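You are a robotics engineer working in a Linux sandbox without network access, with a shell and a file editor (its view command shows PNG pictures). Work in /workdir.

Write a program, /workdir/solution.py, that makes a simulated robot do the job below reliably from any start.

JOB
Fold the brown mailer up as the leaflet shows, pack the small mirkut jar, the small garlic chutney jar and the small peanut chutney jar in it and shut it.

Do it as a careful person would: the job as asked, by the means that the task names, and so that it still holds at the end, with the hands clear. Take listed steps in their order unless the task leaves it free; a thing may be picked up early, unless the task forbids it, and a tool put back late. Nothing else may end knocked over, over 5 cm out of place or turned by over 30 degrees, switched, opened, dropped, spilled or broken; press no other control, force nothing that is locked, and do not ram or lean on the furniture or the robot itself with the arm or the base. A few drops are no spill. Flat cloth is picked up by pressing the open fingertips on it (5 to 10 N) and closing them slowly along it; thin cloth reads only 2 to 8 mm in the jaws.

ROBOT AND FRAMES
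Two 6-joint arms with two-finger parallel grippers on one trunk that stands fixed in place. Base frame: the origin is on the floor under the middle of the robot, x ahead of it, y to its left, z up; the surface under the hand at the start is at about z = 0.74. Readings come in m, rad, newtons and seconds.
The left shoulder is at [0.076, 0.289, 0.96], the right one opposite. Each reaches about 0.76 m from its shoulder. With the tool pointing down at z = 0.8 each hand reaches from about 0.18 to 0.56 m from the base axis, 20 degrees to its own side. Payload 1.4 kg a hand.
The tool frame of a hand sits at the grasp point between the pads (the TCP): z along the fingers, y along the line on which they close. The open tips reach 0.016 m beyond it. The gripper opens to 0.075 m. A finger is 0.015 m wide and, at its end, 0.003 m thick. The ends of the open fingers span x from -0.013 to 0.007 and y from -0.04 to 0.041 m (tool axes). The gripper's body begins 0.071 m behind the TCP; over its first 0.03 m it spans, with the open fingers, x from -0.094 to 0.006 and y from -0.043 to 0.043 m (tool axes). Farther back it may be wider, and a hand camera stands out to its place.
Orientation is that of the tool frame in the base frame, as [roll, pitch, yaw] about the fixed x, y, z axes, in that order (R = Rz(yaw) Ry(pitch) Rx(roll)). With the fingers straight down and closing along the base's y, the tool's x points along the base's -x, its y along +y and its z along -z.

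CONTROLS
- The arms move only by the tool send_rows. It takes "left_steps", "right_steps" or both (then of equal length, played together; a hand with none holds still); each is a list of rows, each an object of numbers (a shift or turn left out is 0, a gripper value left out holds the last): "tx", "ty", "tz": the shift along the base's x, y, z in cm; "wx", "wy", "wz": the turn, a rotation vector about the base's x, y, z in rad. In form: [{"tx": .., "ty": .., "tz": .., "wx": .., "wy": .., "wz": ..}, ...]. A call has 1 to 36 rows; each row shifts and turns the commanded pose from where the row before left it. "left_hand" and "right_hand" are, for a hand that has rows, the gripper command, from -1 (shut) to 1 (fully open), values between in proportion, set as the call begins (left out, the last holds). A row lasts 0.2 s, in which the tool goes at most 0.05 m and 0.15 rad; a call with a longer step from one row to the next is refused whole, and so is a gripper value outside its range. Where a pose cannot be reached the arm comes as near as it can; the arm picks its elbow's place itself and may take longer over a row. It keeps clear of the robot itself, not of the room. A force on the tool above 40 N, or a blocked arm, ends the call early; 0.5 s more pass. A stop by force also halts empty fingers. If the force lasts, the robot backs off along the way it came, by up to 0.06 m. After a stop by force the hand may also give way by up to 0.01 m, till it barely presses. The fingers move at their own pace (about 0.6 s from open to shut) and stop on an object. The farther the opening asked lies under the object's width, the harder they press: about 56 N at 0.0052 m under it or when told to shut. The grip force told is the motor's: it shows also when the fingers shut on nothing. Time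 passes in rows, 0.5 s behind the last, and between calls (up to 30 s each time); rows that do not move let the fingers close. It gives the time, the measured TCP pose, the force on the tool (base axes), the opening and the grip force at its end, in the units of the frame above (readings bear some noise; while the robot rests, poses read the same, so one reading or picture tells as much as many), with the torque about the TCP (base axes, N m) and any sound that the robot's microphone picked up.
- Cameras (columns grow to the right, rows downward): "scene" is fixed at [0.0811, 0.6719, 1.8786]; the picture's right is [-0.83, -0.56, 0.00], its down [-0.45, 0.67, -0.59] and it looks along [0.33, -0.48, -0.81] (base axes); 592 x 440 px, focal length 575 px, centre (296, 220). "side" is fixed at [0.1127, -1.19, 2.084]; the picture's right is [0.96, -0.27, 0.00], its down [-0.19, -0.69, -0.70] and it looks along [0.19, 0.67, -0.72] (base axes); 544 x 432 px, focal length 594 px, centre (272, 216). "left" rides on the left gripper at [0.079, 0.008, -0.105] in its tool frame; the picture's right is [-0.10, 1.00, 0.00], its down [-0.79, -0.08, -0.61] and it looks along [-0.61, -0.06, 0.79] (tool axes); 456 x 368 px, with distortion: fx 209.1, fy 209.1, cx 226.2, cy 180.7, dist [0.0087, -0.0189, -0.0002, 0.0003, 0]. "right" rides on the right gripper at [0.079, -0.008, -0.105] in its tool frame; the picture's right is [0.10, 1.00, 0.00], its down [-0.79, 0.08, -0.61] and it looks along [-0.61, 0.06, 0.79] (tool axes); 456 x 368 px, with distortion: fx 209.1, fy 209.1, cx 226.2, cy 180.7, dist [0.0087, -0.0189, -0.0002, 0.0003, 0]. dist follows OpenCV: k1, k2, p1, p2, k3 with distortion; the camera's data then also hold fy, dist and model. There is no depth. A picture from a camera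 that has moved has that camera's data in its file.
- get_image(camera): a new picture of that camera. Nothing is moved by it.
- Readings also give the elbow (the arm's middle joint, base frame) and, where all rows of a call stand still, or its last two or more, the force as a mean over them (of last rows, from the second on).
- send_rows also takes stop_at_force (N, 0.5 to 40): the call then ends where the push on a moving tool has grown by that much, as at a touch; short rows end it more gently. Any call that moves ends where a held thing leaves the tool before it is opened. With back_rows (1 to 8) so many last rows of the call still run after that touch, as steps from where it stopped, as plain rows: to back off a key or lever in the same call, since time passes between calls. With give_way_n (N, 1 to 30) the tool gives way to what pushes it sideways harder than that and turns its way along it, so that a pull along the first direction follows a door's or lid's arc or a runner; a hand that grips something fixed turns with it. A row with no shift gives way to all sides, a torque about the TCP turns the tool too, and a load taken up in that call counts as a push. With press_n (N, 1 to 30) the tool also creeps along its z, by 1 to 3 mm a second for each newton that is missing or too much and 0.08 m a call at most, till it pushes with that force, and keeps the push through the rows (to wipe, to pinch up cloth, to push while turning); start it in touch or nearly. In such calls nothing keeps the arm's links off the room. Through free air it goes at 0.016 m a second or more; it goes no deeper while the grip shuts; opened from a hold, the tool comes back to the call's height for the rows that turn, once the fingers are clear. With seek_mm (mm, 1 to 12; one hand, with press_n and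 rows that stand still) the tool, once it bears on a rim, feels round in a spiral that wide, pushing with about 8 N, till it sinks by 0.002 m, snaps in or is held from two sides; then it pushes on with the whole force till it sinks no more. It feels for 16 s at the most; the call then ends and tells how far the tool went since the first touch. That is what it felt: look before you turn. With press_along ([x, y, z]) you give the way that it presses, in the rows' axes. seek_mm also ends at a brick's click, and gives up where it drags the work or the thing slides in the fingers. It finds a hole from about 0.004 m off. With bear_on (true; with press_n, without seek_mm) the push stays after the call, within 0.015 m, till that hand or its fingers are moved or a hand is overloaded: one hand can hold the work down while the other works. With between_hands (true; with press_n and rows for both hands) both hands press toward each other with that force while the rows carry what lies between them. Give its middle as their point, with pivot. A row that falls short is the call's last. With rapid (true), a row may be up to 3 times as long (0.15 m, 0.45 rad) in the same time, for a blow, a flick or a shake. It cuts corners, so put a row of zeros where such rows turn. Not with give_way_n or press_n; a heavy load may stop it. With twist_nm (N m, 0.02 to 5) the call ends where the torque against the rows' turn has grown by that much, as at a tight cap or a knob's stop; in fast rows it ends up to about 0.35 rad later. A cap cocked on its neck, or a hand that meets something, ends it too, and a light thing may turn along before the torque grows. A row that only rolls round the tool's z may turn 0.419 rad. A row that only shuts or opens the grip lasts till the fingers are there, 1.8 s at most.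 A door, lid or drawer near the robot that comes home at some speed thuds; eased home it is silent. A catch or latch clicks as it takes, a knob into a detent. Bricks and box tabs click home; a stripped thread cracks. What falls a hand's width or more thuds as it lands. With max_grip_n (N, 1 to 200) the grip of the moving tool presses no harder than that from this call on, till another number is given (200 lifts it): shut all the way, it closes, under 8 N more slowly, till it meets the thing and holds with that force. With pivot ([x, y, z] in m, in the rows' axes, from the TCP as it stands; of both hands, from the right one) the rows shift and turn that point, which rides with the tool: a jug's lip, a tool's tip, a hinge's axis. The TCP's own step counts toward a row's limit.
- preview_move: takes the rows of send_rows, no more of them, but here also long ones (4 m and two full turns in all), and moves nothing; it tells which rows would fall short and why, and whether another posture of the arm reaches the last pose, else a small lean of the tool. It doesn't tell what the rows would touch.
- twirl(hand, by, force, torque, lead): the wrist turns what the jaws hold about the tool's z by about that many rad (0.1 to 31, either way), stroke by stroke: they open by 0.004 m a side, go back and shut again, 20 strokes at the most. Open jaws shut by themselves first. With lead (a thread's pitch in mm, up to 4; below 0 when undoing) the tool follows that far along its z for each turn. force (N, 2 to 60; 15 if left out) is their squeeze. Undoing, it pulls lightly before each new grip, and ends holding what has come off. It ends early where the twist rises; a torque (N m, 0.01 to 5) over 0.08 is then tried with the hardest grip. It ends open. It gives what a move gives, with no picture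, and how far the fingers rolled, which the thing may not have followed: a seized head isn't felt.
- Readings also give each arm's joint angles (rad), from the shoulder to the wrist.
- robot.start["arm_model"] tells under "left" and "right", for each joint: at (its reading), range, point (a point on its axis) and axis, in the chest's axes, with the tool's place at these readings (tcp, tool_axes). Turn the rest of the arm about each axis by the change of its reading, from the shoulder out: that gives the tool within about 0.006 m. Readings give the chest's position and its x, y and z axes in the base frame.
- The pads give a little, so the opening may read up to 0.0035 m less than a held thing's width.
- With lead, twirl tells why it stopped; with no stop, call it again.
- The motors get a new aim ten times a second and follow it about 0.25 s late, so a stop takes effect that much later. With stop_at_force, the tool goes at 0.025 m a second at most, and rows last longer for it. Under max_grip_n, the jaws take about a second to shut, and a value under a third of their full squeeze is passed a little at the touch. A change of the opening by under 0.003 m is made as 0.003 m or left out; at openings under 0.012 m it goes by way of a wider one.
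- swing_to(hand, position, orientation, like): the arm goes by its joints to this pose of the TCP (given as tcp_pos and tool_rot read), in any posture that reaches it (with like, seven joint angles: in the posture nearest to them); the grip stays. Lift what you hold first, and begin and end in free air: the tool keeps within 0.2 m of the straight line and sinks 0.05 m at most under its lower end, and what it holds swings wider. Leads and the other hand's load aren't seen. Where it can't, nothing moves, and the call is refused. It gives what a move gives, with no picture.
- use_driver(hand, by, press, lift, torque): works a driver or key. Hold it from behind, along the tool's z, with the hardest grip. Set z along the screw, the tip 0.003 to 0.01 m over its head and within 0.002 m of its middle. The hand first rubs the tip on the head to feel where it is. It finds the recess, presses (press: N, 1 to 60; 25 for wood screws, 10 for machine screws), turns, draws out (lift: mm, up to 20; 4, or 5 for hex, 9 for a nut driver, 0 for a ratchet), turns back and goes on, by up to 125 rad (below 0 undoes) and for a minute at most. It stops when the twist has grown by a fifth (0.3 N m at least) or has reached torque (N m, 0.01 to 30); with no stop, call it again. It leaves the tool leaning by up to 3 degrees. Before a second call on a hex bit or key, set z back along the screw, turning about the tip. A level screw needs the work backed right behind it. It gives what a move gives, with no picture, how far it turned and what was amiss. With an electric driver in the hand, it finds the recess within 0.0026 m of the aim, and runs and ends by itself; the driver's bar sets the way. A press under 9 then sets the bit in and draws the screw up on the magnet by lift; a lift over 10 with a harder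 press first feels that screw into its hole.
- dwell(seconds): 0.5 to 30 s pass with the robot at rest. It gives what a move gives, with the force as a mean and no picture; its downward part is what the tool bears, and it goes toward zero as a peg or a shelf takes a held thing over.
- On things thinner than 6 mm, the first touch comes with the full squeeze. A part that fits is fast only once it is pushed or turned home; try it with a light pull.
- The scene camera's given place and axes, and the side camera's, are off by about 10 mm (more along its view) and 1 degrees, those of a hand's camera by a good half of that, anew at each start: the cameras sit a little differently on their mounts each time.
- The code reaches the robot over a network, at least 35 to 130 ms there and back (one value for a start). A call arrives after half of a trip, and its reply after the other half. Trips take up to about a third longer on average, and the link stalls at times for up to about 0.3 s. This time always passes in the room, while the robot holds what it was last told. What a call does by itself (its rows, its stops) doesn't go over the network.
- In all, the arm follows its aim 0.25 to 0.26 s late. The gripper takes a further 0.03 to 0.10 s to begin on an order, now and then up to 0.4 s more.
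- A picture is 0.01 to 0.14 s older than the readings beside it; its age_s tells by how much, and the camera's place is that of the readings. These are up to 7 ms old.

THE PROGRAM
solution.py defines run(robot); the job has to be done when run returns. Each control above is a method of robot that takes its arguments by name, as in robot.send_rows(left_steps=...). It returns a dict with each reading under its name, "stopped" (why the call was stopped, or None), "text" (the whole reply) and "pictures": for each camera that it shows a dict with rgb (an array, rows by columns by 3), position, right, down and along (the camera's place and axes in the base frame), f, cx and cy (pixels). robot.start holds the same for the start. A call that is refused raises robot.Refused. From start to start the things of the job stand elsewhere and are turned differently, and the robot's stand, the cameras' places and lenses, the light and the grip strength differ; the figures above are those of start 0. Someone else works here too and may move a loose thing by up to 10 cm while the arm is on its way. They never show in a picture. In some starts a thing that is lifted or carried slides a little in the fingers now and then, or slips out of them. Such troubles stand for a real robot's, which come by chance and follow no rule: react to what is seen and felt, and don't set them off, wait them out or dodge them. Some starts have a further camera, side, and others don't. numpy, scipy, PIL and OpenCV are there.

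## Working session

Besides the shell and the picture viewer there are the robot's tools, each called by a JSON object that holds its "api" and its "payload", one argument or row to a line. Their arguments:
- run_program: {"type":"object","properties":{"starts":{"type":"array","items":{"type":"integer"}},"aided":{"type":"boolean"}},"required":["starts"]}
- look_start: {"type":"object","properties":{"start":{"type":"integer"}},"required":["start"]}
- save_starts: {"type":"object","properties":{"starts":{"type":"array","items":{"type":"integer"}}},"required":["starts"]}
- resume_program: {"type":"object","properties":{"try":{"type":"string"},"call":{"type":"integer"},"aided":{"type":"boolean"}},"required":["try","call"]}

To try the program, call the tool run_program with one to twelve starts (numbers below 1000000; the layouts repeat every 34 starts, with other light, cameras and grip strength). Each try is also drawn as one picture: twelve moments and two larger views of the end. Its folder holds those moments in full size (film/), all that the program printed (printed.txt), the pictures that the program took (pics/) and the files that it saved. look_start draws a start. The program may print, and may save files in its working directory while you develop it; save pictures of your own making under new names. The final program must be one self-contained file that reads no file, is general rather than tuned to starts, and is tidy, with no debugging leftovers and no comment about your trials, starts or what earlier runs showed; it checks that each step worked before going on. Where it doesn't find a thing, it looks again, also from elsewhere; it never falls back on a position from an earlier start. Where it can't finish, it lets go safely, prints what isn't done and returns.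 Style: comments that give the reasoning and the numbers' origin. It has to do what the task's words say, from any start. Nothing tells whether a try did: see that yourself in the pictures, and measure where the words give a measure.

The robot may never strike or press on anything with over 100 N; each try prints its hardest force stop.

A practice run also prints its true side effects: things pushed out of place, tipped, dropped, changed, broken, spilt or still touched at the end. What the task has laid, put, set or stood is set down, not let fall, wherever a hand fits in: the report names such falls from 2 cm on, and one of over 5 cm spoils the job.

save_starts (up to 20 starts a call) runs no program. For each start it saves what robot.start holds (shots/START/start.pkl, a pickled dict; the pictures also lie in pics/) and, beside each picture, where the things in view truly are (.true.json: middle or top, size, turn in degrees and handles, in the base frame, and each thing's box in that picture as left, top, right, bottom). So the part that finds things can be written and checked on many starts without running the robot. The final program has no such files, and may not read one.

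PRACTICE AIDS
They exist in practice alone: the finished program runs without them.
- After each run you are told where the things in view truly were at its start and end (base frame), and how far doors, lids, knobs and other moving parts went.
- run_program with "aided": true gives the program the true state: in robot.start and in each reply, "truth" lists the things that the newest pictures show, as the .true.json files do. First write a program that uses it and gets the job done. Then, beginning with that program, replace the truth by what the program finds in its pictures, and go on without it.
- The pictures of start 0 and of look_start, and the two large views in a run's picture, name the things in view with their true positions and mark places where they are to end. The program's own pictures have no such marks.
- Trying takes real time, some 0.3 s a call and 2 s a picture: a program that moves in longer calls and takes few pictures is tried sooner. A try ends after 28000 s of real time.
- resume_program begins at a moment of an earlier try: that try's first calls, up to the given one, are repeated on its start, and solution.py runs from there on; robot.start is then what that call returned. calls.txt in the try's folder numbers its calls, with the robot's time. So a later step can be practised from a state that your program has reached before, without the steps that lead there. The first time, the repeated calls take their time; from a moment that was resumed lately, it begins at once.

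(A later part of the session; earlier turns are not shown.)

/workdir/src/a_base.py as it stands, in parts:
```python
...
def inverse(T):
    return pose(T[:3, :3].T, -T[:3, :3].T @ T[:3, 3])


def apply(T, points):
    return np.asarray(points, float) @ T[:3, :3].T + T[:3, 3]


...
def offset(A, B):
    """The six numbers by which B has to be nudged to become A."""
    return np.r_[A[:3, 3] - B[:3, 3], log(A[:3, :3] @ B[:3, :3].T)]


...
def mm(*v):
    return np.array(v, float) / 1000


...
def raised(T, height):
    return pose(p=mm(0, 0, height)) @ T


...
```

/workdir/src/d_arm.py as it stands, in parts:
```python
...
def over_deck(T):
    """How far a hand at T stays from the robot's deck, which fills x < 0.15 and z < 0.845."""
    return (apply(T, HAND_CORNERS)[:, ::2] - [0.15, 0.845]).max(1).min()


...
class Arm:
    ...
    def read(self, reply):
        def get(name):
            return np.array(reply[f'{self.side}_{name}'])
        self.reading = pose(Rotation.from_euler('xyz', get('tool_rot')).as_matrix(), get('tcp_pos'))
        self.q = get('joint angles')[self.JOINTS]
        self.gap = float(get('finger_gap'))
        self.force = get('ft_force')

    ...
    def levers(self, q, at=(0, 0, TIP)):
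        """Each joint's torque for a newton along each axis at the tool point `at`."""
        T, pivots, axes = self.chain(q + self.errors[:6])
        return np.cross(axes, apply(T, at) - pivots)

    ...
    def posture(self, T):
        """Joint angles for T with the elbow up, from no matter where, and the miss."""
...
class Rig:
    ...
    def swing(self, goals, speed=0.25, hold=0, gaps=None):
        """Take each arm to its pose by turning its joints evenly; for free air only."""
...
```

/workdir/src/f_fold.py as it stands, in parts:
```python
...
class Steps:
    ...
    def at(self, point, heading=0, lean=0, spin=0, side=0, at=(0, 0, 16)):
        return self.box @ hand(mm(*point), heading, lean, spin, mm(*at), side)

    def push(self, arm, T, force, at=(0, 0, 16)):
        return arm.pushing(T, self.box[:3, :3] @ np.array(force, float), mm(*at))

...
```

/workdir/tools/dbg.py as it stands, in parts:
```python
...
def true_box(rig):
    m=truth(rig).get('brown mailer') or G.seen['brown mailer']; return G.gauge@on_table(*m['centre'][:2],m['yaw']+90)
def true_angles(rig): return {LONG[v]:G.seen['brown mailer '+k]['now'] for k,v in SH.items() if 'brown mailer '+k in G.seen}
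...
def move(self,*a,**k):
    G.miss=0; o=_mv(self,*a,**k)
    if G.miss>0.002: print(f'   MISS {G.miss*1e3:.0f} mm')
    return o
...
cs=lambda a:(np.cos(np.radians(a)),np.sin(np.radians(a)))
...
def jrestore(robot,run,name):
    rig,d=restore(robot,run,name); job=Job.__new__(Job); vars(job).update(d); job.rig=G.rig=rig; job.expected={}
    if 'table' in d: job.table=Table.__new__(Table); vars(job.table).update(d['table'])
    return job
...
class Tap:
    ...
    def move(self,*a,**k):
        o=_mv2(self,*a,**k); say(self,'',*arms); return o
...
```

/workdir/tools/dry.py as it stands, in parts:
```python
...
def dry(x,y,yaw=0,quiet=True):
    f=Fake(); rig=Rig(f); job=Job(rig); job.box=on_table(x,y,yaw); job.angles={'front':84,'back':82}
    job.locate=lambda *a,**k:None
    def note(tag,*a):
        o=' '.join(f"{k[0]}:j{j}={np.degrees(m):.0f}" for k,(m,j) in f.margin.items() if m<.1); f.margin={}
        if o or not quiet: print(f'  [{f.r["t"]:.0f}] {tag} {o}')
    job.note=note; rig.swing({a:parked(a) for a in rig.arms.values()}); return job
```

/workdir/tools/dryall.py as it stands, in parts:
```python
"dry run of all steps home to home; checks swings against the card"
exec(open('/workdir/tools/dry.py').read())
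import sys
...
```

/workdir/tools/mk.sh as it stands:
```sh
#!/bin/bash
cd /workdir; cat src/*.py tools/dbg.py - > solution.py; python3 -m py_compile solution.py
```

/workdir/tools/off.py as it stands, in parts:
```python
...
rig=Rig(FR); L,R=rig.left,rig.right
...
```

{"api": "resume_program", "payload": {
  "try": "076_start57",
  "call": 261,
  "aided": true
}}

```text
start 57: the program crashed; ended at 243 s after 18 calls; force stops 0; side effects: gift tray was pushed out of place; gift box back is still touched; picture: runs/078_start57/film.png
truly, at the start (base frame, m): brown mailer middle [0.414, 0.269, 0.741], turned -83.0 degrees; small mirkut jar middle [0.562, -0.213, 0.766], turned 25.0 degrees; brown mailer inside top [0.418, 0.269, 0.743], turned -83.0 degrees; small garlic chutney jar middle [0.555, -0.132, 0.766], turned 25.0 degrees; small peanut chutney jar middle [0.547, -0.05, 0.766], turned 25.0 degrees; brown mailer front wall middle [0.325, 0.257, 0.741], turned to 0.0 degrees (shut 90.0, open 0.0); brown mailer right front ear middle [0.341, 0.138, 0.741], turned to -0.0 degrees (shut 90.0, open 0.0); rice tin middle [0.415, -0.585, 0.762], turned -90.0 degrees; brown mailer right outer wall middle [0.431, 0.138, 0.741], turned to -0.0 degrees (shut 90.0, open 0.0); brown mailer right wall top middle [0.435, 0.101, 0.741], turned to 0.0 degrees (shut 90.0, open 0.0); brown mailer left front ear middle [0.311, 0.377, 0.741], turned to -0.0 degrees (shut 90.0, open 0.0); brown mailer right inner wall middle [0.44, 0.065, 0.741], turned to 0.0 degrees (shut 90.0, open 0.0); brown mailer back wall middle [0.503, 0.28, 0.741], turned to -0.0 degrees (shut 90.0, open 0.0); brown mailer right back ear middle [0.517, 0.161, 0.741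], turned to 0.0 degrees (shut 90.0, open 0.0); brown mailer left outer wall middle [0.397, 0.4, 0.741], turned to -0.0 degrees (shut 90.0, open 0.0); top lunch tin middle [0.555, -0.585, 0.762], turned -90.0 degrees
truly, at the end (base frame, m): brown mailer middle [0.406, 0.121, 0.742], turned -85.0 degrees; small mirkut jar middle [0.527, -0.307, 0.766], turned -2.0 degrees; brown mailer inside top [0.41, 0.121, 0.743], turned -85.0 degrees; small garlic chutney jar middle [0.559, -0.231, 0.766], turned -2.0 degrees; small peanut chutney jar middle [0.59, -0.155, 0.766], turned -2.0 degrees; brown mailer back wall middle [0.496, 0.129, 0.742], turned to -0.0 degrees (shut 90.0, open 0.0); brown mailer front wall middle [0.317, 0.113, 0.742], turned to -0.0 degrees (shut 90.0, open 0.0); brown mailer right front ear middle [0.329, -0.007, 0.742], turned to 0.0 degrees (shut 90.0, open 0.0); brown mailer lid middle [0.584, 0.137, 0.741], turned to 0.0 degrees (shut 90.0, open 0.0); brown mailer left back ear middle [0.483, 0.248, 0.742], turned to 0.0 degrees (shut 90.0, open 0.0); brown mailer left lid wing middle [0.573, 0.248, 0.742], turned to 0.0 degrees (shut 90.0, open 0.0); brown mailer right outer wall middle [0.418, -0.011, 0.742], turned to 0.0 degrees (shut 90.0, open 0.0); brown mailer right back ear middle [0.505, 0.009, 0.742], turned to 0.0 degrees (shut 90.0, open 0.0); brown mailer right lid wing middle [0.594, 0.026, 0.742], turned to 0.0 degrees (shut 90.0, open 0.0); brown mailer right wall top middle [0.421, -0.047, 0.742], turned to 0.0 degrees (shut 90.0, open 0.0); brown mailer left outer wall middle [0.394, 0.252, 0.742], turned to 0.0 degrees (shut 90.0, open 0.0)
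truly, parts that move: brown mailer front wall turns from 90 (shut) to 0 (open) degrees: 0 at the start, 0 to 0 on the way, -0 at the end; brown mailer right front ear turns from 90 (shut) to 0 (open) degrees: -0 at the start, -0 to -0 on the way, 0 at the end; brown mailer right outer wall turns from 90 (shut) to 0 (open) degrees: -0 at the start, -0 to -0 on the way, 0 at the end; brown mailer right wall top turns from 90 (shut) to 0 (open) degrees: 0 at the start, 0 to 0 on the way, 0 at the end; brown mailer left front ear turns from 90 (shut) to 0 (open) degrees: -0 at the start, -0 to -0 on the way, 0 at the end; brown mailer right inner wall turns from 90 (shut) to 0 (open) degrees: 0 at the start, 0 to 0 on the way, 0 at the end; brown mailer back wall turns from 90 (shut) to 0 (open) degrees: -0 at the start, -0 to -0 on the way, -0 at the end; brown mailer right back ear turns from 90 (shut) to 0 (open) degrees: 0 at the start, 0 to 0 on the way, 0 at the end
5 22
down [-132.5  -48.4    0.5] lean 4.0 21.0 F 0 B 0 ft [-5.2 -4.1  5.1] g 53.4
(0, 7, -6) [-124.7  -49.8    0.8] lean 4.0 21.0 F 0 B 0 ft [-7.1 -1.9  6.4] g 54.2
(0, 14, -6) [-121.1  -51.3    1.5] lean 5.0 21.0 F 0 B 0 ft [-16.   -2.7   6. ] g 54.8
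   extra {'stopped in row 2 (right hand)': 'the arm was blocked (hand on something outside); the commanded pose is now the measured one'}
   STOP stopped in row 2 (right hand): the arm was blocked (hand on something outside); the commanded pose is now the measured one
Traceback (most recent call last):
  File "solution.py", line 2288, in run
    rig.move({right:arc(*a,lean,side)},speed=.06); show(a)
    ~~~~~~~~^^^^^^^^^^^^^^^^^^^^^^^^^^^^^^^^^^^^^
  File "solution.py", line 2092, in move
    G.miss=0; o=_mv(self,*a,**k)
                ~~~^^^^^^^^^^^^^
  File "solution.py", line 904, in move
    self.play(plans, hold, gaps or {}, options)
    ~~~~~~~~~^^^^^^^^^^^^^^^^^^^^^^^^^^^^^^^^^^
  File "solution.py", line 2138, in play
    o=_play(self,plans,hold,gaps,options)
  File "solution.py", line 986, in play
    raise Blocked('a hand was stopped: ' + reason)
<run_path>.Blocked: a hand was stopped: stopped in row 2 (right hand): the arm was blocked (hand on something outside); the commanded pose is now the measured one
```

```bash
cd /workdir; grep -v '^$' runs/078*/printed.txt | tr -s ' '
```

```text
5 22
down [-132.5 -48.4 0.5] lean 4.0 21.0 F 0 B 0 ft [-5.2 -4.1 5.1] g 53.4
(0, 7, -6) [-124.7 -49.8 0.8] lean 4.0 21.0 F 0 B 0 ft [-7.1 -1.9 6.4] g 54.2
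(0, 14, -6) [-121.1 -51.3 1.5] lean 5.0 21.0 F 0 B 0 ft [-16. -2.7 6. ] g 54.8
 extra {'stopped in row 2 (right hand)': 'the arm was blocked (hand on something outside); the commanded pose is now the measured one'}
 STOP stopped in row 2 (right hand): the arm was blocked (hand on something outside); the commanded pose is now the measured one
Traceback (most recent call last):
 File "solution.py", line 2288, in run
 rig.move({right:arc(*a,lean,side)},speed=.06); show(a)
 ~~~~~~~~^^^^^^^^^^^^^^^^^^^^^^^^^^^^^^^^^^^^^
 File "solution.py", line 2092, in move
 G.miss=0; o=_mv(self,*a,**k)
 ~~~^^^^^^^^^^^^^
 File "solution.py", line 904, in move
 self.play(plans, hold, gaps or {}, options)
 ~~~~~~~~~^^^^^^^^^^^^^^^^^^^^^^^^^^^^^^^^^^
 File "solution.py", line 2138, in play
 o=_play(self,plans,hold,gaps,options)
 File "solution.py", line 986, in play
 raise Blocked('a hand was stopped: ' + reason)
<run_path>.Blocked: a hand was stopped: stopped in row 2 (right hand): the arm was blocked (hand on something outside); the commanded pose is now the measured one
```

```bash
cd /workdir; cat > /tmp/t.py <<'E'
exec(open('/workdir/tools/dry.py').read())
np.set_printoptions(precision=1)
self=job=dry(.398,.122,5); right=job.rig.right; pad=(0,27,16)
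def edge(x, z, lean=5, side=22): return self.at((x, -45, z), 0, lean, 90, side, pad)
for lean in (5,18):
  for f in ((14,1,-6),(14,1,-1),(14,1,1),(12,1,1),(10,1,1),(8,1,-1)):
    T=edge(-123.5,2,lean); P=self.push(right,T,f,pad); o=offset(P,T); q,_=right.posture(T); q2,m=right.posture(P); lead=right.levers(q,mm(*pad))@np.array(f)/right.STIFFNESS
    print(lean,f,o[:3]*1e3,round(np.linalg.norm(o[:3])*1e3),np.degrees(np.linalg.norm(o[3:])).round(),np.degrees(q),np.degrees(q2-q),np.degrees(lead),round(over_deck(P)*1e3))
E
python3 /tmp/t.py; grep -B3 -A3 "blocked (hand" runs/0[4-6]*/printed.txt | cut -c1-220 | tail -8
```

```text
5 (14, 1, -6) [90.9 12.7 29.8] 97 20.0 [ 55.7  40.7 102.8  16.2  79.9 -38.5] [ -3.5   0.3  -1.9 -12.8  11.3  -7.3] [ -3.8   0.4  -1.6 -11.4  12.1  -7.7] 143
5 (14, 1, -1) [97.9 25.  49.6] 113 23.0 [ 55.7  40.7 102.8  16.2  79.9 -38.5] [ -3.5  -1.3  -2.7 -13.9  10.7  -7. ] [ -3.8  -1.1  -2.4 -12.6  11.4  -7.3] 152
5 (14, 1, 1) [100.5  29.8  57.8] 120 24.0 [ 55.7  40.7 102.8  16.2  79.9 -38.5] [ -3.5  -1.9  -3.1 -14.4  10.4  -6.8] [ -3.8  -1.8  -2.8 -13.   11.1  -7.2] 153
5 (12, 1, 1) [86.9 28.5 48.8] 104 20.0 [ 55.7  40.7 102.8  16.2  79.9 -38.5] [ -3.   -1.7  -2.7 -12.5   8.8  -5.8] [ -3.2  -1.6  -2.4 -11.4   9.5  -6.1] 143
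5 (10, 1, 1) [73.2 26.6 40.2] 88 17.0 [ 55.7  40.7 102.8  16.2  79.9 -38.5] [ -2.5  -1.5  -2.3 -10.7   7.2  -4.8] [-2.6 -1.4 -2.1 -9.7  7.8 -5. ] 132
5 (8, 1, -1) [56.5 19.1 24.7] 65 13.0 [ 55.7  40.7 102.8  16.2  79.9 -38.5] [-1.9 -0.7 -1.6 -8.4  5.9 -3.9] [-2.1 -0.6 -1.4 -7.6  6.3 -4.1] 120
18 (14, 1, -6) [73.7  4.1 32.1] 80 16.0 [ 60.6  36.1 113.5   2.3  91.4 -38.3] [-3.5  0.4 -1.6 -9.9 10.4 -6.7] [-3.8  0.6 -1.3 -8.5 11.1 -7. ] 114
18 (14, 1, -1) [83.7 17.9 54.8] 102 20.0 [ 60.6  36.1 113.5   2.3  91.4 -38.3] [ -3.5  -1.1  -2.5 -12.1  10.6  -6.9] [ -3.8  -1.   -2.2 -10.7  11.4  -7.3] 120
18 (14, 1, 1) [87.4 23.1 64.3] 111 21.0 [ 60.6  36.1 113.5   2.3  91.4 -38.3] [ -3.5  -1.8  -2.9 -12.9  10.7  -7. ] [ -3.8  -1.6  -2.6 -11.5  11.5  -7.3] 122
18 (12, 1, 1) [75.9 22.9 55.1] 97 19.0 [ 60.6  36.1 113.5   2.3  91.4 -38.3] [ -3.   -1.6  -2.5 -11.3   9.1  -5.9] [ -3.2  -1.4  -2.3 -10.1   9.8  -6.3] 113
18 (10, 1, 1) [64.2 22.2 46.1] 82 16.0 [ 60.6  36.1 113.5   2.3  91.4 -38.3] [-2.5 -1.4 -2.2 -9.7  7.5 -4.9] [-2.6 -1.3 -2.  -8.7  8.1 -5.2] 105
18 (8, 1, -1) [48.2 15.  28.8] 58 12.0 [ 60.6  36.1 113.5   2.3  91.4 -38.3] [-1.9 -0.6 -1.5 -7.2  5.8 -3.8] [-2.1 -0.5 -1.3 -6.4  6.3 -4. ] 95
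runs/049_start0/printed.txt:   STOP stopped in row 9 (left hand): the arm was blocked (hand on something outside); the commanded pose is now the measured one
runs/049_start0/printed.txt-[303] squeezed: (406,114,0) y-7 t0 F=88 B=88 rfe=90 lfe~90 rbe=90 lbe=87 rO=90 rT=81 rI=98 lO=65 lT=78 lI=6 lW=-2
runs/049_start0/printed.txt-    l tip[97.9 83.1 86.5] lag[0. 0. 0.][0. 0. 0.] F[0.9 0.5 2. ] g0.0
runs/049_start0/printed.txt:   extra {'stopped in row 12 (left hand)': 'the arm was blocked (hand on something outside); the commanded pose is now the measured one'}
runs/049_start0/printed.txt:   STOP stopped in row 12 (left hand): the arm was blocked (hand on something outside); the commanded pose is now the measured one
runs/049_start0/printed.txt-[306] press 20: (403,107,1) y-7 t0 F=88 B=88 rfe=90 lfe~90 rbe=90 lbe=86 rO=90 rT=81 rI=98 lO=57 lT=80 lI=6
runs/049_start0/printed.txt-    l tip[96.7 98.1 75.8] lag[0. 0. 0.][0. 0. 0.] F[-0.6 -0.1  1.2] g0.0
runs/049_start0/printed.txt-[308] loose: (399,90,0) y-7 t0 F=88 B=88 rfe=90 lfe=85 rbe=90 lbe=85 rO=90 rT~81 rI=98 lO=51 lT=84 lI=6
```

```bash
cd /workdir; cat > /tmp/exp.py <<'E'
def run(robot):
    job=self=jrestore(robot,'076_start57','raise_front'); rig=job.rig; left,right=rig.left,rig.right
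    pad = (0, 27, 16)
    hold = self.at((105, 5, 3), 0, 10, 0, -30)
    def edge(x, z, lean=5, side=22): return self.at((x, -45, z), 0, lean, 90, side, pad)
    def arc(angle, along, across, lean=5, side=22, radius=180):
        c, s = cs(angle)
        return self.push(right, edge(56.5 - radius * c, radius * s + 2, lean, side), (along * c + across * s, 1, across * c - along * s), pad)
    def show():
        T=inverse(true_box(rig))@right.tool; a=true_angles(rig); p=apply(T,mm(*pad))*1e3
        return f"({p[0]:.0f},{p[2]:.1f} l{np.degrees(np.arcsin(T[0,2])):.0f} B{a['back']:.1f} F{a['front']:.0f})"
    rig.swing({left: raised(hold, 50), right: edge(-135, 50)}, gaps={left: 0, right: 0.054})
    rig.move({left: raised(hold, 8), right: edge(-133, 10)}, speed=0.1)
    rig.move({left: hold}, speed=0.03)
    for f,lean,side in ((7,5,22),(9,5,22),(11,5,22),(9,5,8),(12,5,8),(9,14,22),(9,-3,22)):
        o=f'{f} {lean} {side}: '
        try:
            rig.move({left: self.push(left, hold, (-5, -4, -24))}, speed=0.06, hold=1)
            rig.move({right:[raised(right.tool,30),edge(-135,30,lean,side),edge(-133,10,lean,side)]},speed=.1)
            rig.move({right: [edge(-133, 2,lean,side),arc(0,0,-5,lean,side)]}, speed=0.04)
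            for a in ((0, f, -6), (0, f, -1), (3,f,0),(5, f, 1), (8,f,2)):
                rig.move({right:arc(*a,lean,side)},speed=.06); o+=show()
                if apply(inverse(self.box)@right.tool,mm(*pad))[0]>-.105: break
            else:
                rig.move({right:[arc(0,5,0,lean,side),edge(-140,10,lean,side)]},speed=.08)
        except Blocked: o+='blocked'; rig.swing({left:raised(hold,20),right:edge(-135,40)}); rig.move({left:hold},speed=.04)
        print(o)
    print('\n'*1900)
E
tools/mk.sh < /tmp/exp.py
```

```text
(no output)
```

```bash
cd /workdir && cat /tmp/exp.py | head -80 && wc -l src/*.py
```

```text
def run(robot):
    job=self=jrestore(robot,'076_start57','raise_front'); rig=job.rig; left,right=rig.left,rig.right
    pad = (0, 27, 16)
    hold = self.at((105, 5, 3), 0, 10, 0, -30)
    def edge(x, z, lean=5, side=22): return self.at((x, -45, z), 0, lean, 90, side, pad)
    def arc(angle, along, across, lean=5, side=22, radius=180):
        c, s = cs(angle)
        return self.push(right, edge(56.5 - radius * c, radius * s + 2, lean, side), (along * c + across * s, 1, across * c - along * s), pad)
    def show():
        T=inverse(true_box(rig))@right.tool; a=true_angles(rig); p=apply(T,mm(*pad))*1e3
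        return f"({p[0]:.0f},{p[2]:.1f} l{np.degrees(np.arcsin(T[0,2])):.0f} B{a['back']:.1f} F{a['front']:.0f})"
    rig.swing({left: raised(hold, 50), right: edge(-135, 50)}, gaps={left: 0, right: 0.054})
    rig.move({left: raised(hold, 8), right: edge(-133, 10)}, speed=0.1)
    rig.move({left: hold}, speed=0.03)
    for f,lean,side in ((7,5,22),(9,5,22),(11,5,22),(9,5,8),(12,5,8),(9,14,22),(9,-3,22)):
        o=f'{f} {lean} {side}: '
        try:
            rig.move({left: self.push(left, hold, (-5, -4, -24))}, speed=0.06, hold=1)
            rig.move({right:[raised(right.tool,30),edge(-135,30,lean,side),edge(-133,10,lean,side)]},speed=.1)
            rig.move({right: [edge(-133, 2,lean,side),arc(0,0,-5,lean,side)]}, speed=0.04)
            for a in ((0, f, -6), (0, f, -1), (3,f,0),(5, f, 1), (8,f,2)):
                rig.move({right:arc(*a,lean,side)},speed=.06); o+=show()
                if apply(inverse(self.box)@right.tool,mm(*pad))[0]>-.105: break
            else:
                rig.move({right:[arc(0,5,0,lean,side),edge(-140,10,lean,side)]},speed=.08)
        except Blocked: o+='blocked'; rig.swing({left:raised(hold,20),right:edge(-135,40)}); rig.move({left:hold},speed=.04)
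        print(o)
    print('\n'*1900)
   106 src/a_base.py
   100 src/b_mailer.py
   421 src/c_view.py
   386 src/d_arm.py
   251 src/e_setup.py
   501 src/f_fold.py
   268 src/g_job.py
  2033 total
```

{"api": "resume_program", "payload": {
  "try": "076_start57",
  "call": 261,
  "aided": true
}}

```text
start 57: the program ran to its end; ended at 296 s after 99 calls; force stops 0; side effects: gift tray was pushed out of place; gift box back is still touched; picture: runs/079_start57/film.png
truly, at the start (base frame, m): brown mailer middle [0.414, 0.269, 0.741], turned -83.0 degrees; small mirkut jar middle [0.562, -0.213, 0.766], turned 25.0 degrees; brown mailer inside top [0.418, 0.269, 0.743], turned -83.0 degrees; small garlic chutney jar middle [0.555, -0.132, 0.766], turned 25.0 degrees; small peanut chutney jar middle [0.547, -0.05, 0.766], turned 25.0 degrees; brown mailer front wall middle [0.325, 0.257, 0.741], turned to 0.0 degrees (shut 90.0, open 0.0); brown mailer right front ear middle [0.341, 0.138, 0.741], turned to -0.0 degrees (shut 90.0, open 0.0); rice tin middle [0.415, -0.585, 0.762], turned -90.0 degrees; brown mailer right outer wall middle [0.431, 0.138, 0.741], turned to -0.0 degrees (shut 90.0, open 0.0); brown mailer right wall top middle [0.435, 0.101, 0.741], turned to 0.0 degrees (shut 90.0, open 0.0); brown mailer left front ear middle [0.311, 0.377, 0.741], turned to -0.0 degrees (shut 90.0, open 0.0); brown mailer right inner wall middle [0.44, 0.065, 0.741], turned to 0.0 degrees (shut 90.0, open 0.0); brown mailer back wall middle [0.503, 0.28, 0.741], turned to -0.0 degrees (shut 90.0, open 0.0); brown mailer right back ear middle [0.517, 0.161, 0.741], turned to 0.0 degrees (shut 90.0, open 0.0); brown mailer left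 outer wall middle [0.397, 0.4, 0.741], turned to -0.0 degrees (shut 90.0, open 0.0); top lunch tin middle [0.555, -0.585, 0.762], turned -90.0 degrees
truly, at the end (base frame, m): brown mailer middle [0.407, 0.121, 0.741], turned -84.0 degrees; small mirkut jar middle [0.527, -0.307, 0.766], turned -2.0 degrees; brown mailer inside top [0.411, 0.121, 0.743], turned -84.0 degrees; small garlic chutney jar middle [0.559, -0.231, 0.766], turned -2.0 degrees; small peanut chutney jar middle [0.59, -0.155, 0.766], turned -2.0 degrees; brown mailer back wall middle [0.497, 0.13, 0.741], turned to -0.0 degrees (shut 90.0, open 0.0); brown mailer front wall middle [0.318, 0.112, 0.742], turned to -0.0 degrees (shut 90.0, open 0.0); brown mailer lid middle [0.585, 0.139, 0.742], turned to 0.0 degrees (shut 90.0, open 0.0); brown mailer right front ear middle [0.331, -0.007, 0.742], turned to 0.0 degrees (shut 90.0, open 0.0); brown mailer right outer wall middle [0.42, -0.01, 0.742], turned to 0.0 degrees (shut 90.0, open 0.0); brown mailer left back ear middle [0.483, 0.249, 0.742], turned to 0.1 degrees (shut 90.0, open 0.0); brown mailer left lid wing middle [0.573, 0.25, 0.742], turned to 0.1 degrees (shut 90.0, open 0.0); brown mailer right wall top middle [0.424, -0.047, 0.742], turned to -0.0 degrees (shut 90.0, open 0.0); brown mailer right back ear middle [0.507, 0.01, 0.742], turned to 0.1 degrees (shut 90.0, open 0.0); brown mailer right lid wing middle [0.596, 0.027, 0.742], turned to 0.1 degrees (shut 90.0, open 0.0); brown mailer left outer wall middle [0.394, 0.252, 0.742], turned to 0.0 degrees (shut 90.0, open 0.0)
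truly, parts that move: brown mailer front wall turns from 90 (shut) to 0 (open) degrees: 0 at the start, 0 to 0.1 on the way, -0 at the end; brown mailer right front ear turns from 90 (shut) to 0 (open) degrees: -0 at the start, -0 to -0 on the way, 0 at the end; brown mailer right outer wall turns from 90 (shut) to 0 (open) degrees: -0 at the start, -0 to -0 on the way, 0 at the end; brown mailer right wall top turns from 90 (shut) to 0 (open) degrees: 0 at the start, 0 to 0 on the way, -0 at the end; brown mailer left front ear turns from 90 (shut) to 0 (open) degrees: -0 at the start, -0 to -0 on the way, 0 at the end; brown mailer right inner wall turns from 90 (shut) to 0 (open) degrees: 0 at the start, 0 to 0 on the way, 0 at the end; brown mailer back wall turns from 90 (shut) to 0 (open) degrees: -0 at the start, -0 to -0 on the way, -0 at the end; brown mailer right back ear turns from 90 (shut) to 0 (open) degrees: 0 at the start, 0 to 0.1 on the way, 0.1 at the end
F-0)(-122,1.5 l5 B-0.0 F-0)(-122,2.7 l5 B-0.0 F-0)(-59,47.0 l16 B-0.0 F0)
   SHORT [('right', '(row 2: the arm would meet the other arm; short by 0.006 m and 0.0 rad; another posture of')]
   SHORT [('right', '(row 2: the arm would meet the other arm; short by 0.006 m and 0.0 rad; another posture of')]
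   SHORT [('right', '(row 2: the arm would meet the other arm; short by 0.006 m and 0.0 rad; another posture of')]
12 5 8: blocked
9 14 22: (-124,-4.6 l13 B-0.0 F-0)(-123,-3.5 l13 B-0.0 F-0)(-123,-2.4 l13 B-0.0 F-0)(-123,0.7 l13 B-0.0 F-0)(-56,63.7 l26 B0.0 F-0)
9 -3 22: (-63,6.0 l9 B-0.0 F-0)
```

```bash
cd /workdir && grep -v '^$' runs/079*/printed.txt | cut -c1-260; sed -n 1,140p src/f_fold.py
```

```text
7 5 22: (-126,0.8 l4 B-0.0 F-0)(-125,1.9 l5 B-0.0 F-0)(-125,2.9 l4 B-0.0 F-0)(-82,27.1 l12 B0.0 F0)
9 5 22: (-125,1.0 l5 B-0.0 F-0)(-124,1.8 l5 B-0.0 F-0)(-124,3.0 l4 B-0.0 F-0)(-72,33.9 l15 B-0.0 F0)
   extra {'stopped in row 2 (right hand)': 'the arm was blocked (hand on something outside); the commanded pose is now the measured one'}
   STOP stopped in row 2 (right hand): the arm was blocked (hand on something outside); the commanded pose is now the measured one
11 5 22: (-124,0.9 l5 B-0.0 F-0)blocked
9 5 8: (-123,0.1 l5 B-0.0 F-0)(-122,0.8 l5 B-0.0 F-0)(-122,1.5 l5 B-0.0 F-0)(-122,2.7 l5 B-0.0 F-0)(-59,47.0 l16 B-0.0 F0)
   SHORT [('right', '(row 2: the arm would meet the other arm; short by 0.006 m and 0.0 rad; another posture of')]
   SHORT [('right', '(row 2: the arm would meet the other arm; short by 0.006 m and 0.0 rad; another posture of')]
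   SHORT [('right', '(row 2: the arm would meet the other arm; short by 0.006 m and 0.0 rad; another posture of')]
12 5 8: blocked
9 14 22: (-124,-4.6 l13 B-0.0 F-0)(-123,-3.5 l13 B-0.0 F-0)(-123,-2.4 l13 B-0.0 F-0)(-123,0.7 l13 B-0.0 F-0)(-56,63.7 l26 B0.0 F-0)
9 -3 22: (-63,6.0 l9 B-0.0 F-0)
# ---------------------------------------------------------------- folding

class Steps:
    """The steps of the job. Places are given in mm in the mailer's frame."""

    def __init__(self, rig):
        self.rig, self.box = rig, None
        self.angles = dict.fromkeys(PANELS, 0)  # as last seen
        self.expected = {}  # the angles that the steps since then should have changed

    def at(self, point, heading=0, lean=0, spin=0, side=0, at=(0, 0, 16)):
        return self.box @ hand(mm(*point), heading, lean, spin, mm(*at), side)

    def push(self, arm, T, force, at=(0, 0, 16)):
        return arm.pushing(T, self.box[:3, :3] @ np.array(force, float), mm(*at))

    def home(self, arm):
        """High over the box's front corner, from where the hand's camera sees all of it."""
        s = sign(arm)
        near = np.clip([*self.box[:2, 3], yaw_of(self.box)], (0.36, 0.02, -10), (0.47, 0.2, 20))
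        return on_table(*near) @ hand(mm(-80, s * 125, 200), -s * 52, 25)

    def go_home(self):
        self.rig.swing({arm: self.home(arm) for arm in self.rig.arms.values()}, gaps=dict.fromkeys(self.rig.arms.values(), MAX_GAP))

    def shifted(self, T, x, y, z):
        return pose(p=self.box[:3, :3] @ mm(x, y, z)) @ T

    def hold_down(self, arm, hold, force):
        """Press the shut fingers of an arm that hovers over `hold` on the card there."""
        self.rig.move({arm: [raised(hold, 75), raised(hold, 14)]})
        self.rig.settle(arm, within=0.002)
        self.rig.move({arm: [hold, self.push(arm, hold, force)]}, speed=0.04)

    def hover(self, hold):
        """Above the walls and clear of the upright lid."""
        return self.shifted(hold, -40, 0, 120)

    def let_go(self, arm, hold):
        self.rig.move({arm: [hold, raised(hold, 75), self.hover(hold)]})

    def hold_inside(self, arm, y=58):
        s = sign(arm)
        return self.at((10, s * y, 3), 0, 13, -s * 90, -s * 15)

    def hold_bottom(self, arm):
        s = sign(arm)
        return self.at((6, s * 47, 3), 0, 13, -s * 90, -s * 24)

    def hold_flap(self, arm):
        s = sign(arm)
        return self.at((-5, s * 160, 3), 0, 6, side=-s * 28)

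    def raise_front(self):
        rig, left, right = self.rig, self.rig.left, self.rig.right
        self.expected = {'bottom': 15, 'back': 20, 'front': 47}
        pad = (0, 27, 16)
        hold = self.at((105, 5, 3), 0, 10, 0, -30)

        def edge(x, z, lean=5):
            return self.at((x, -45, z), 0, lean, 90, 22, pad)

        def arc(angle, along, across, lean=5, radius=180):
            c, s = cs(angle)
            return self.push(right, edge(56.5 - radius * c, radius * s + 2, lean),
                             (along * c + across * s, 1, across * c - along * s), pad)

        def gripped(bottom, front, at=(0, 0, 16)):
            point = (56.5 - 113 * cs(bottom)[0] - 32 * cs(front)[0], -45, 113 * cs(bottom)[1] + 32 * cs(front)[1])
            return self.at(point, 0, 90 - front, 90, 22, at)

        rig.swing({left: raised(hold, 50), right: edge(-135, 50)}, gaps={left: 0, right: 0.054})
        rig.move({left: raised(hold, 8), right: edge(-133, 10)}, speed=0.1)
        rig.move({left: hold, right: edge(-133, 2)}, speed=0.03)
        rig.move({left: self.push(left, hold, (-7, -5, -28)), right: arc(0, 0, -5)}, speed=0.06, hold=1)
        rig.move({right: [arc(*a) for a in ((0, 14, -6), (0, 14, -1), (5, 14, 1), (14, 14, 2.5), (25, 14, 3))]},
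                 speed=0.06, hold=10)
        rig.move({right: [edge(-135, 80), edge(-138, 12, 18)]}, speed=0.12)
        rig.move({right: [edge(-138, 2, 18), arc(0, 0, -4, 18), arc(0, 8, -4, 18), arc(0, 8, -1, 18)]}, speed=0.05)
        rig.move({right: [arc(*a) for a in ((10, 8, 2, 20), (20, 7, 3, 25, 178), (30, 5, 3, 30, 175),
                                            (40, 2, 2, 35, 165), (50, 0, 1, 35, 150), (55, 0, 1, 35, 145))]}, speed=0.08)
        self.note('lifted')
        rig.move({right: gripped(55, 55, (0, 12, 16))}, gaps={right: 0.024}, speed=0.05)
        rig.move({right: gripped(55, 55)}, gaps={right: 0}, max_grip_n=25, speed=0.02, hold=4)
        rig.move({right: [gripped(45, 75), gripped(35, 90), gripped(30, 100)]}, speed=0.08)
        self.note('front gripped', right)
        rig.move({left: [hold, raised(hold, 70)]})
        rig.move({right: [gripped(15, 100), gripped(0, 100)], left: self.at((60, 70, 150), 0, 10, 0, -30)}, speed=0.1, hold=5)
        rig.move({right: gripped(0, 90)}, gaps={right: 0.03}, speed=0.1)
        rig.move({right: [raised(gripped(0, 90), 60), self.at((-80, -70, 150), 0, 10, 70, 22)]})

    def set_front(self, seconds=20):
        rig, left, right = self.rig, self.rig.left, self.rig.right
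        self.expected = {'bottom': 15, 'back': 20, 'front': 86, 'left front ear': -11, 'right front ear': -11}
        pad, begin = (0, 15, 16), min(self.angles['front'], 90)
        inside = self.at((25, 15, 3), 0, 5, 0, -25)

        def outside(angle, force=0, lean=0, radius=55, clear=1.5):
            c, s = cs(angle)
            T = self.at((-56.5 - radius * c - clear * s, -50, 1.5 + radius * s - clear * c), 0, lean, 90, 28, pad)
            return self.push(right, T, (0.8 * force * s, 0, force * c), pad)
        c, s = cs(begin)
        behind = self.at((-68 - 67 * c, -50, 67 * s - 14), 0, 0, 90, 28, pad)
        rig.swing({left: raised(inside, 110), right: raised(behind, 50)}, gaps={left: 0, right: 0.03})
        rig.move({left: raised(inside, 10), right: behind}, speed=0.1)
        rig.move({left: [inside, self.push(left, inside, (-2, -4, -18))]}, speed=0.04, hold=1)
        rig.move({right: [outside(90, 1, 0, 48), outside(105, 2), outside(125, 4, 5), outside(150, 13, 10)]}, speed=0.1)
        rig.dwell(seconds)
        self.note('front held', right)
        rig.move({right: [outside(125, 0, 5), outside(100), outside(80, 0, 0, 52, 5), outside(80, 0, 0, 110, 5)]}, speed=0.12)
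        rig.move({left: [inside, raised(inside, 110)]}, speed=0.12)

    def hook(self, angle, heading, lean, y=83):
        c, s = cs(angle)
        return self.at((56.5 + 214 * c + 7 * s, y, 214 * s - 7 * c), heading, lean, 90, at=(0, 0, -14))

    def raise_back(self, seconds=20):
        rig, left, right, hook = self.rig, self.rig.left, self.rig.right, self.hook
        self.expected = {'bottom': 0, 'front': 80, 'back': 87, 'left back ear': -11, 'right back ear': -11}

        def roof(angle, radius, lean, spin, force=0):
            c, s = cs(angle)
            T = self.at((56.5 + radius * c + 1.5 * s, 52, 1.5 + radius * s - 1.5 * c), -85, lean, spin, at=(6, 0, 16))
            return self.push(left, T, (-0.8 * force * s, 0, force * c))
        hold, begin = self.hold_flap(right), min(self.angles['back'] - 8, 60)
        heading, lean = np.interp(begin, (13, 60), (-55, -72)), np.interp(begin, (13, 45), (68, 80))
        rig.swing({right: self.hover(hold), left: self.at((40, 200, 190), -50, 50, 50)}, gaps={right: 0, left: 0})
        self.hold_down(right, hold, (0, 4, -18))
        rig.move({left: raised(hook(begin, heading, lean, 160), 60)})
        rig.move({left: [hook(begin, heading, lean, 160), hook(begin, heading, lean)]}, speed=0.1)
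        rig.move({left: [hook(*a) for a in ((25, -60, 75), (45, -68, 80), (60, -72, 80), (75, -75, 80), (90, -78, 80),
                                            (105, -80, 80), (118, -85, 72)) if a[0] > begin + 5]})
        self.note('hooked', left)
        down = [roof(126, 195, 50, 70), roof(130, 150, 38, 50, 2), roof(134, 110, 30, 45, 3), roof(138, 85, 25, 45, 4)]
        rig.move({left: down}, speed=0.12)
        self.note('slid', left)
        rig.move({left: roof(148, 84, 25, 45, 11)}, speed=0.08)
        rig.dwell(seconds)
        self.note('back held', left)
        rig.move({left: down[::-1] + [hook(118, -85, 72), hook(100, -80, 80), hook(80, -75, 80), hook(80, -75, 80, 170)]})
```

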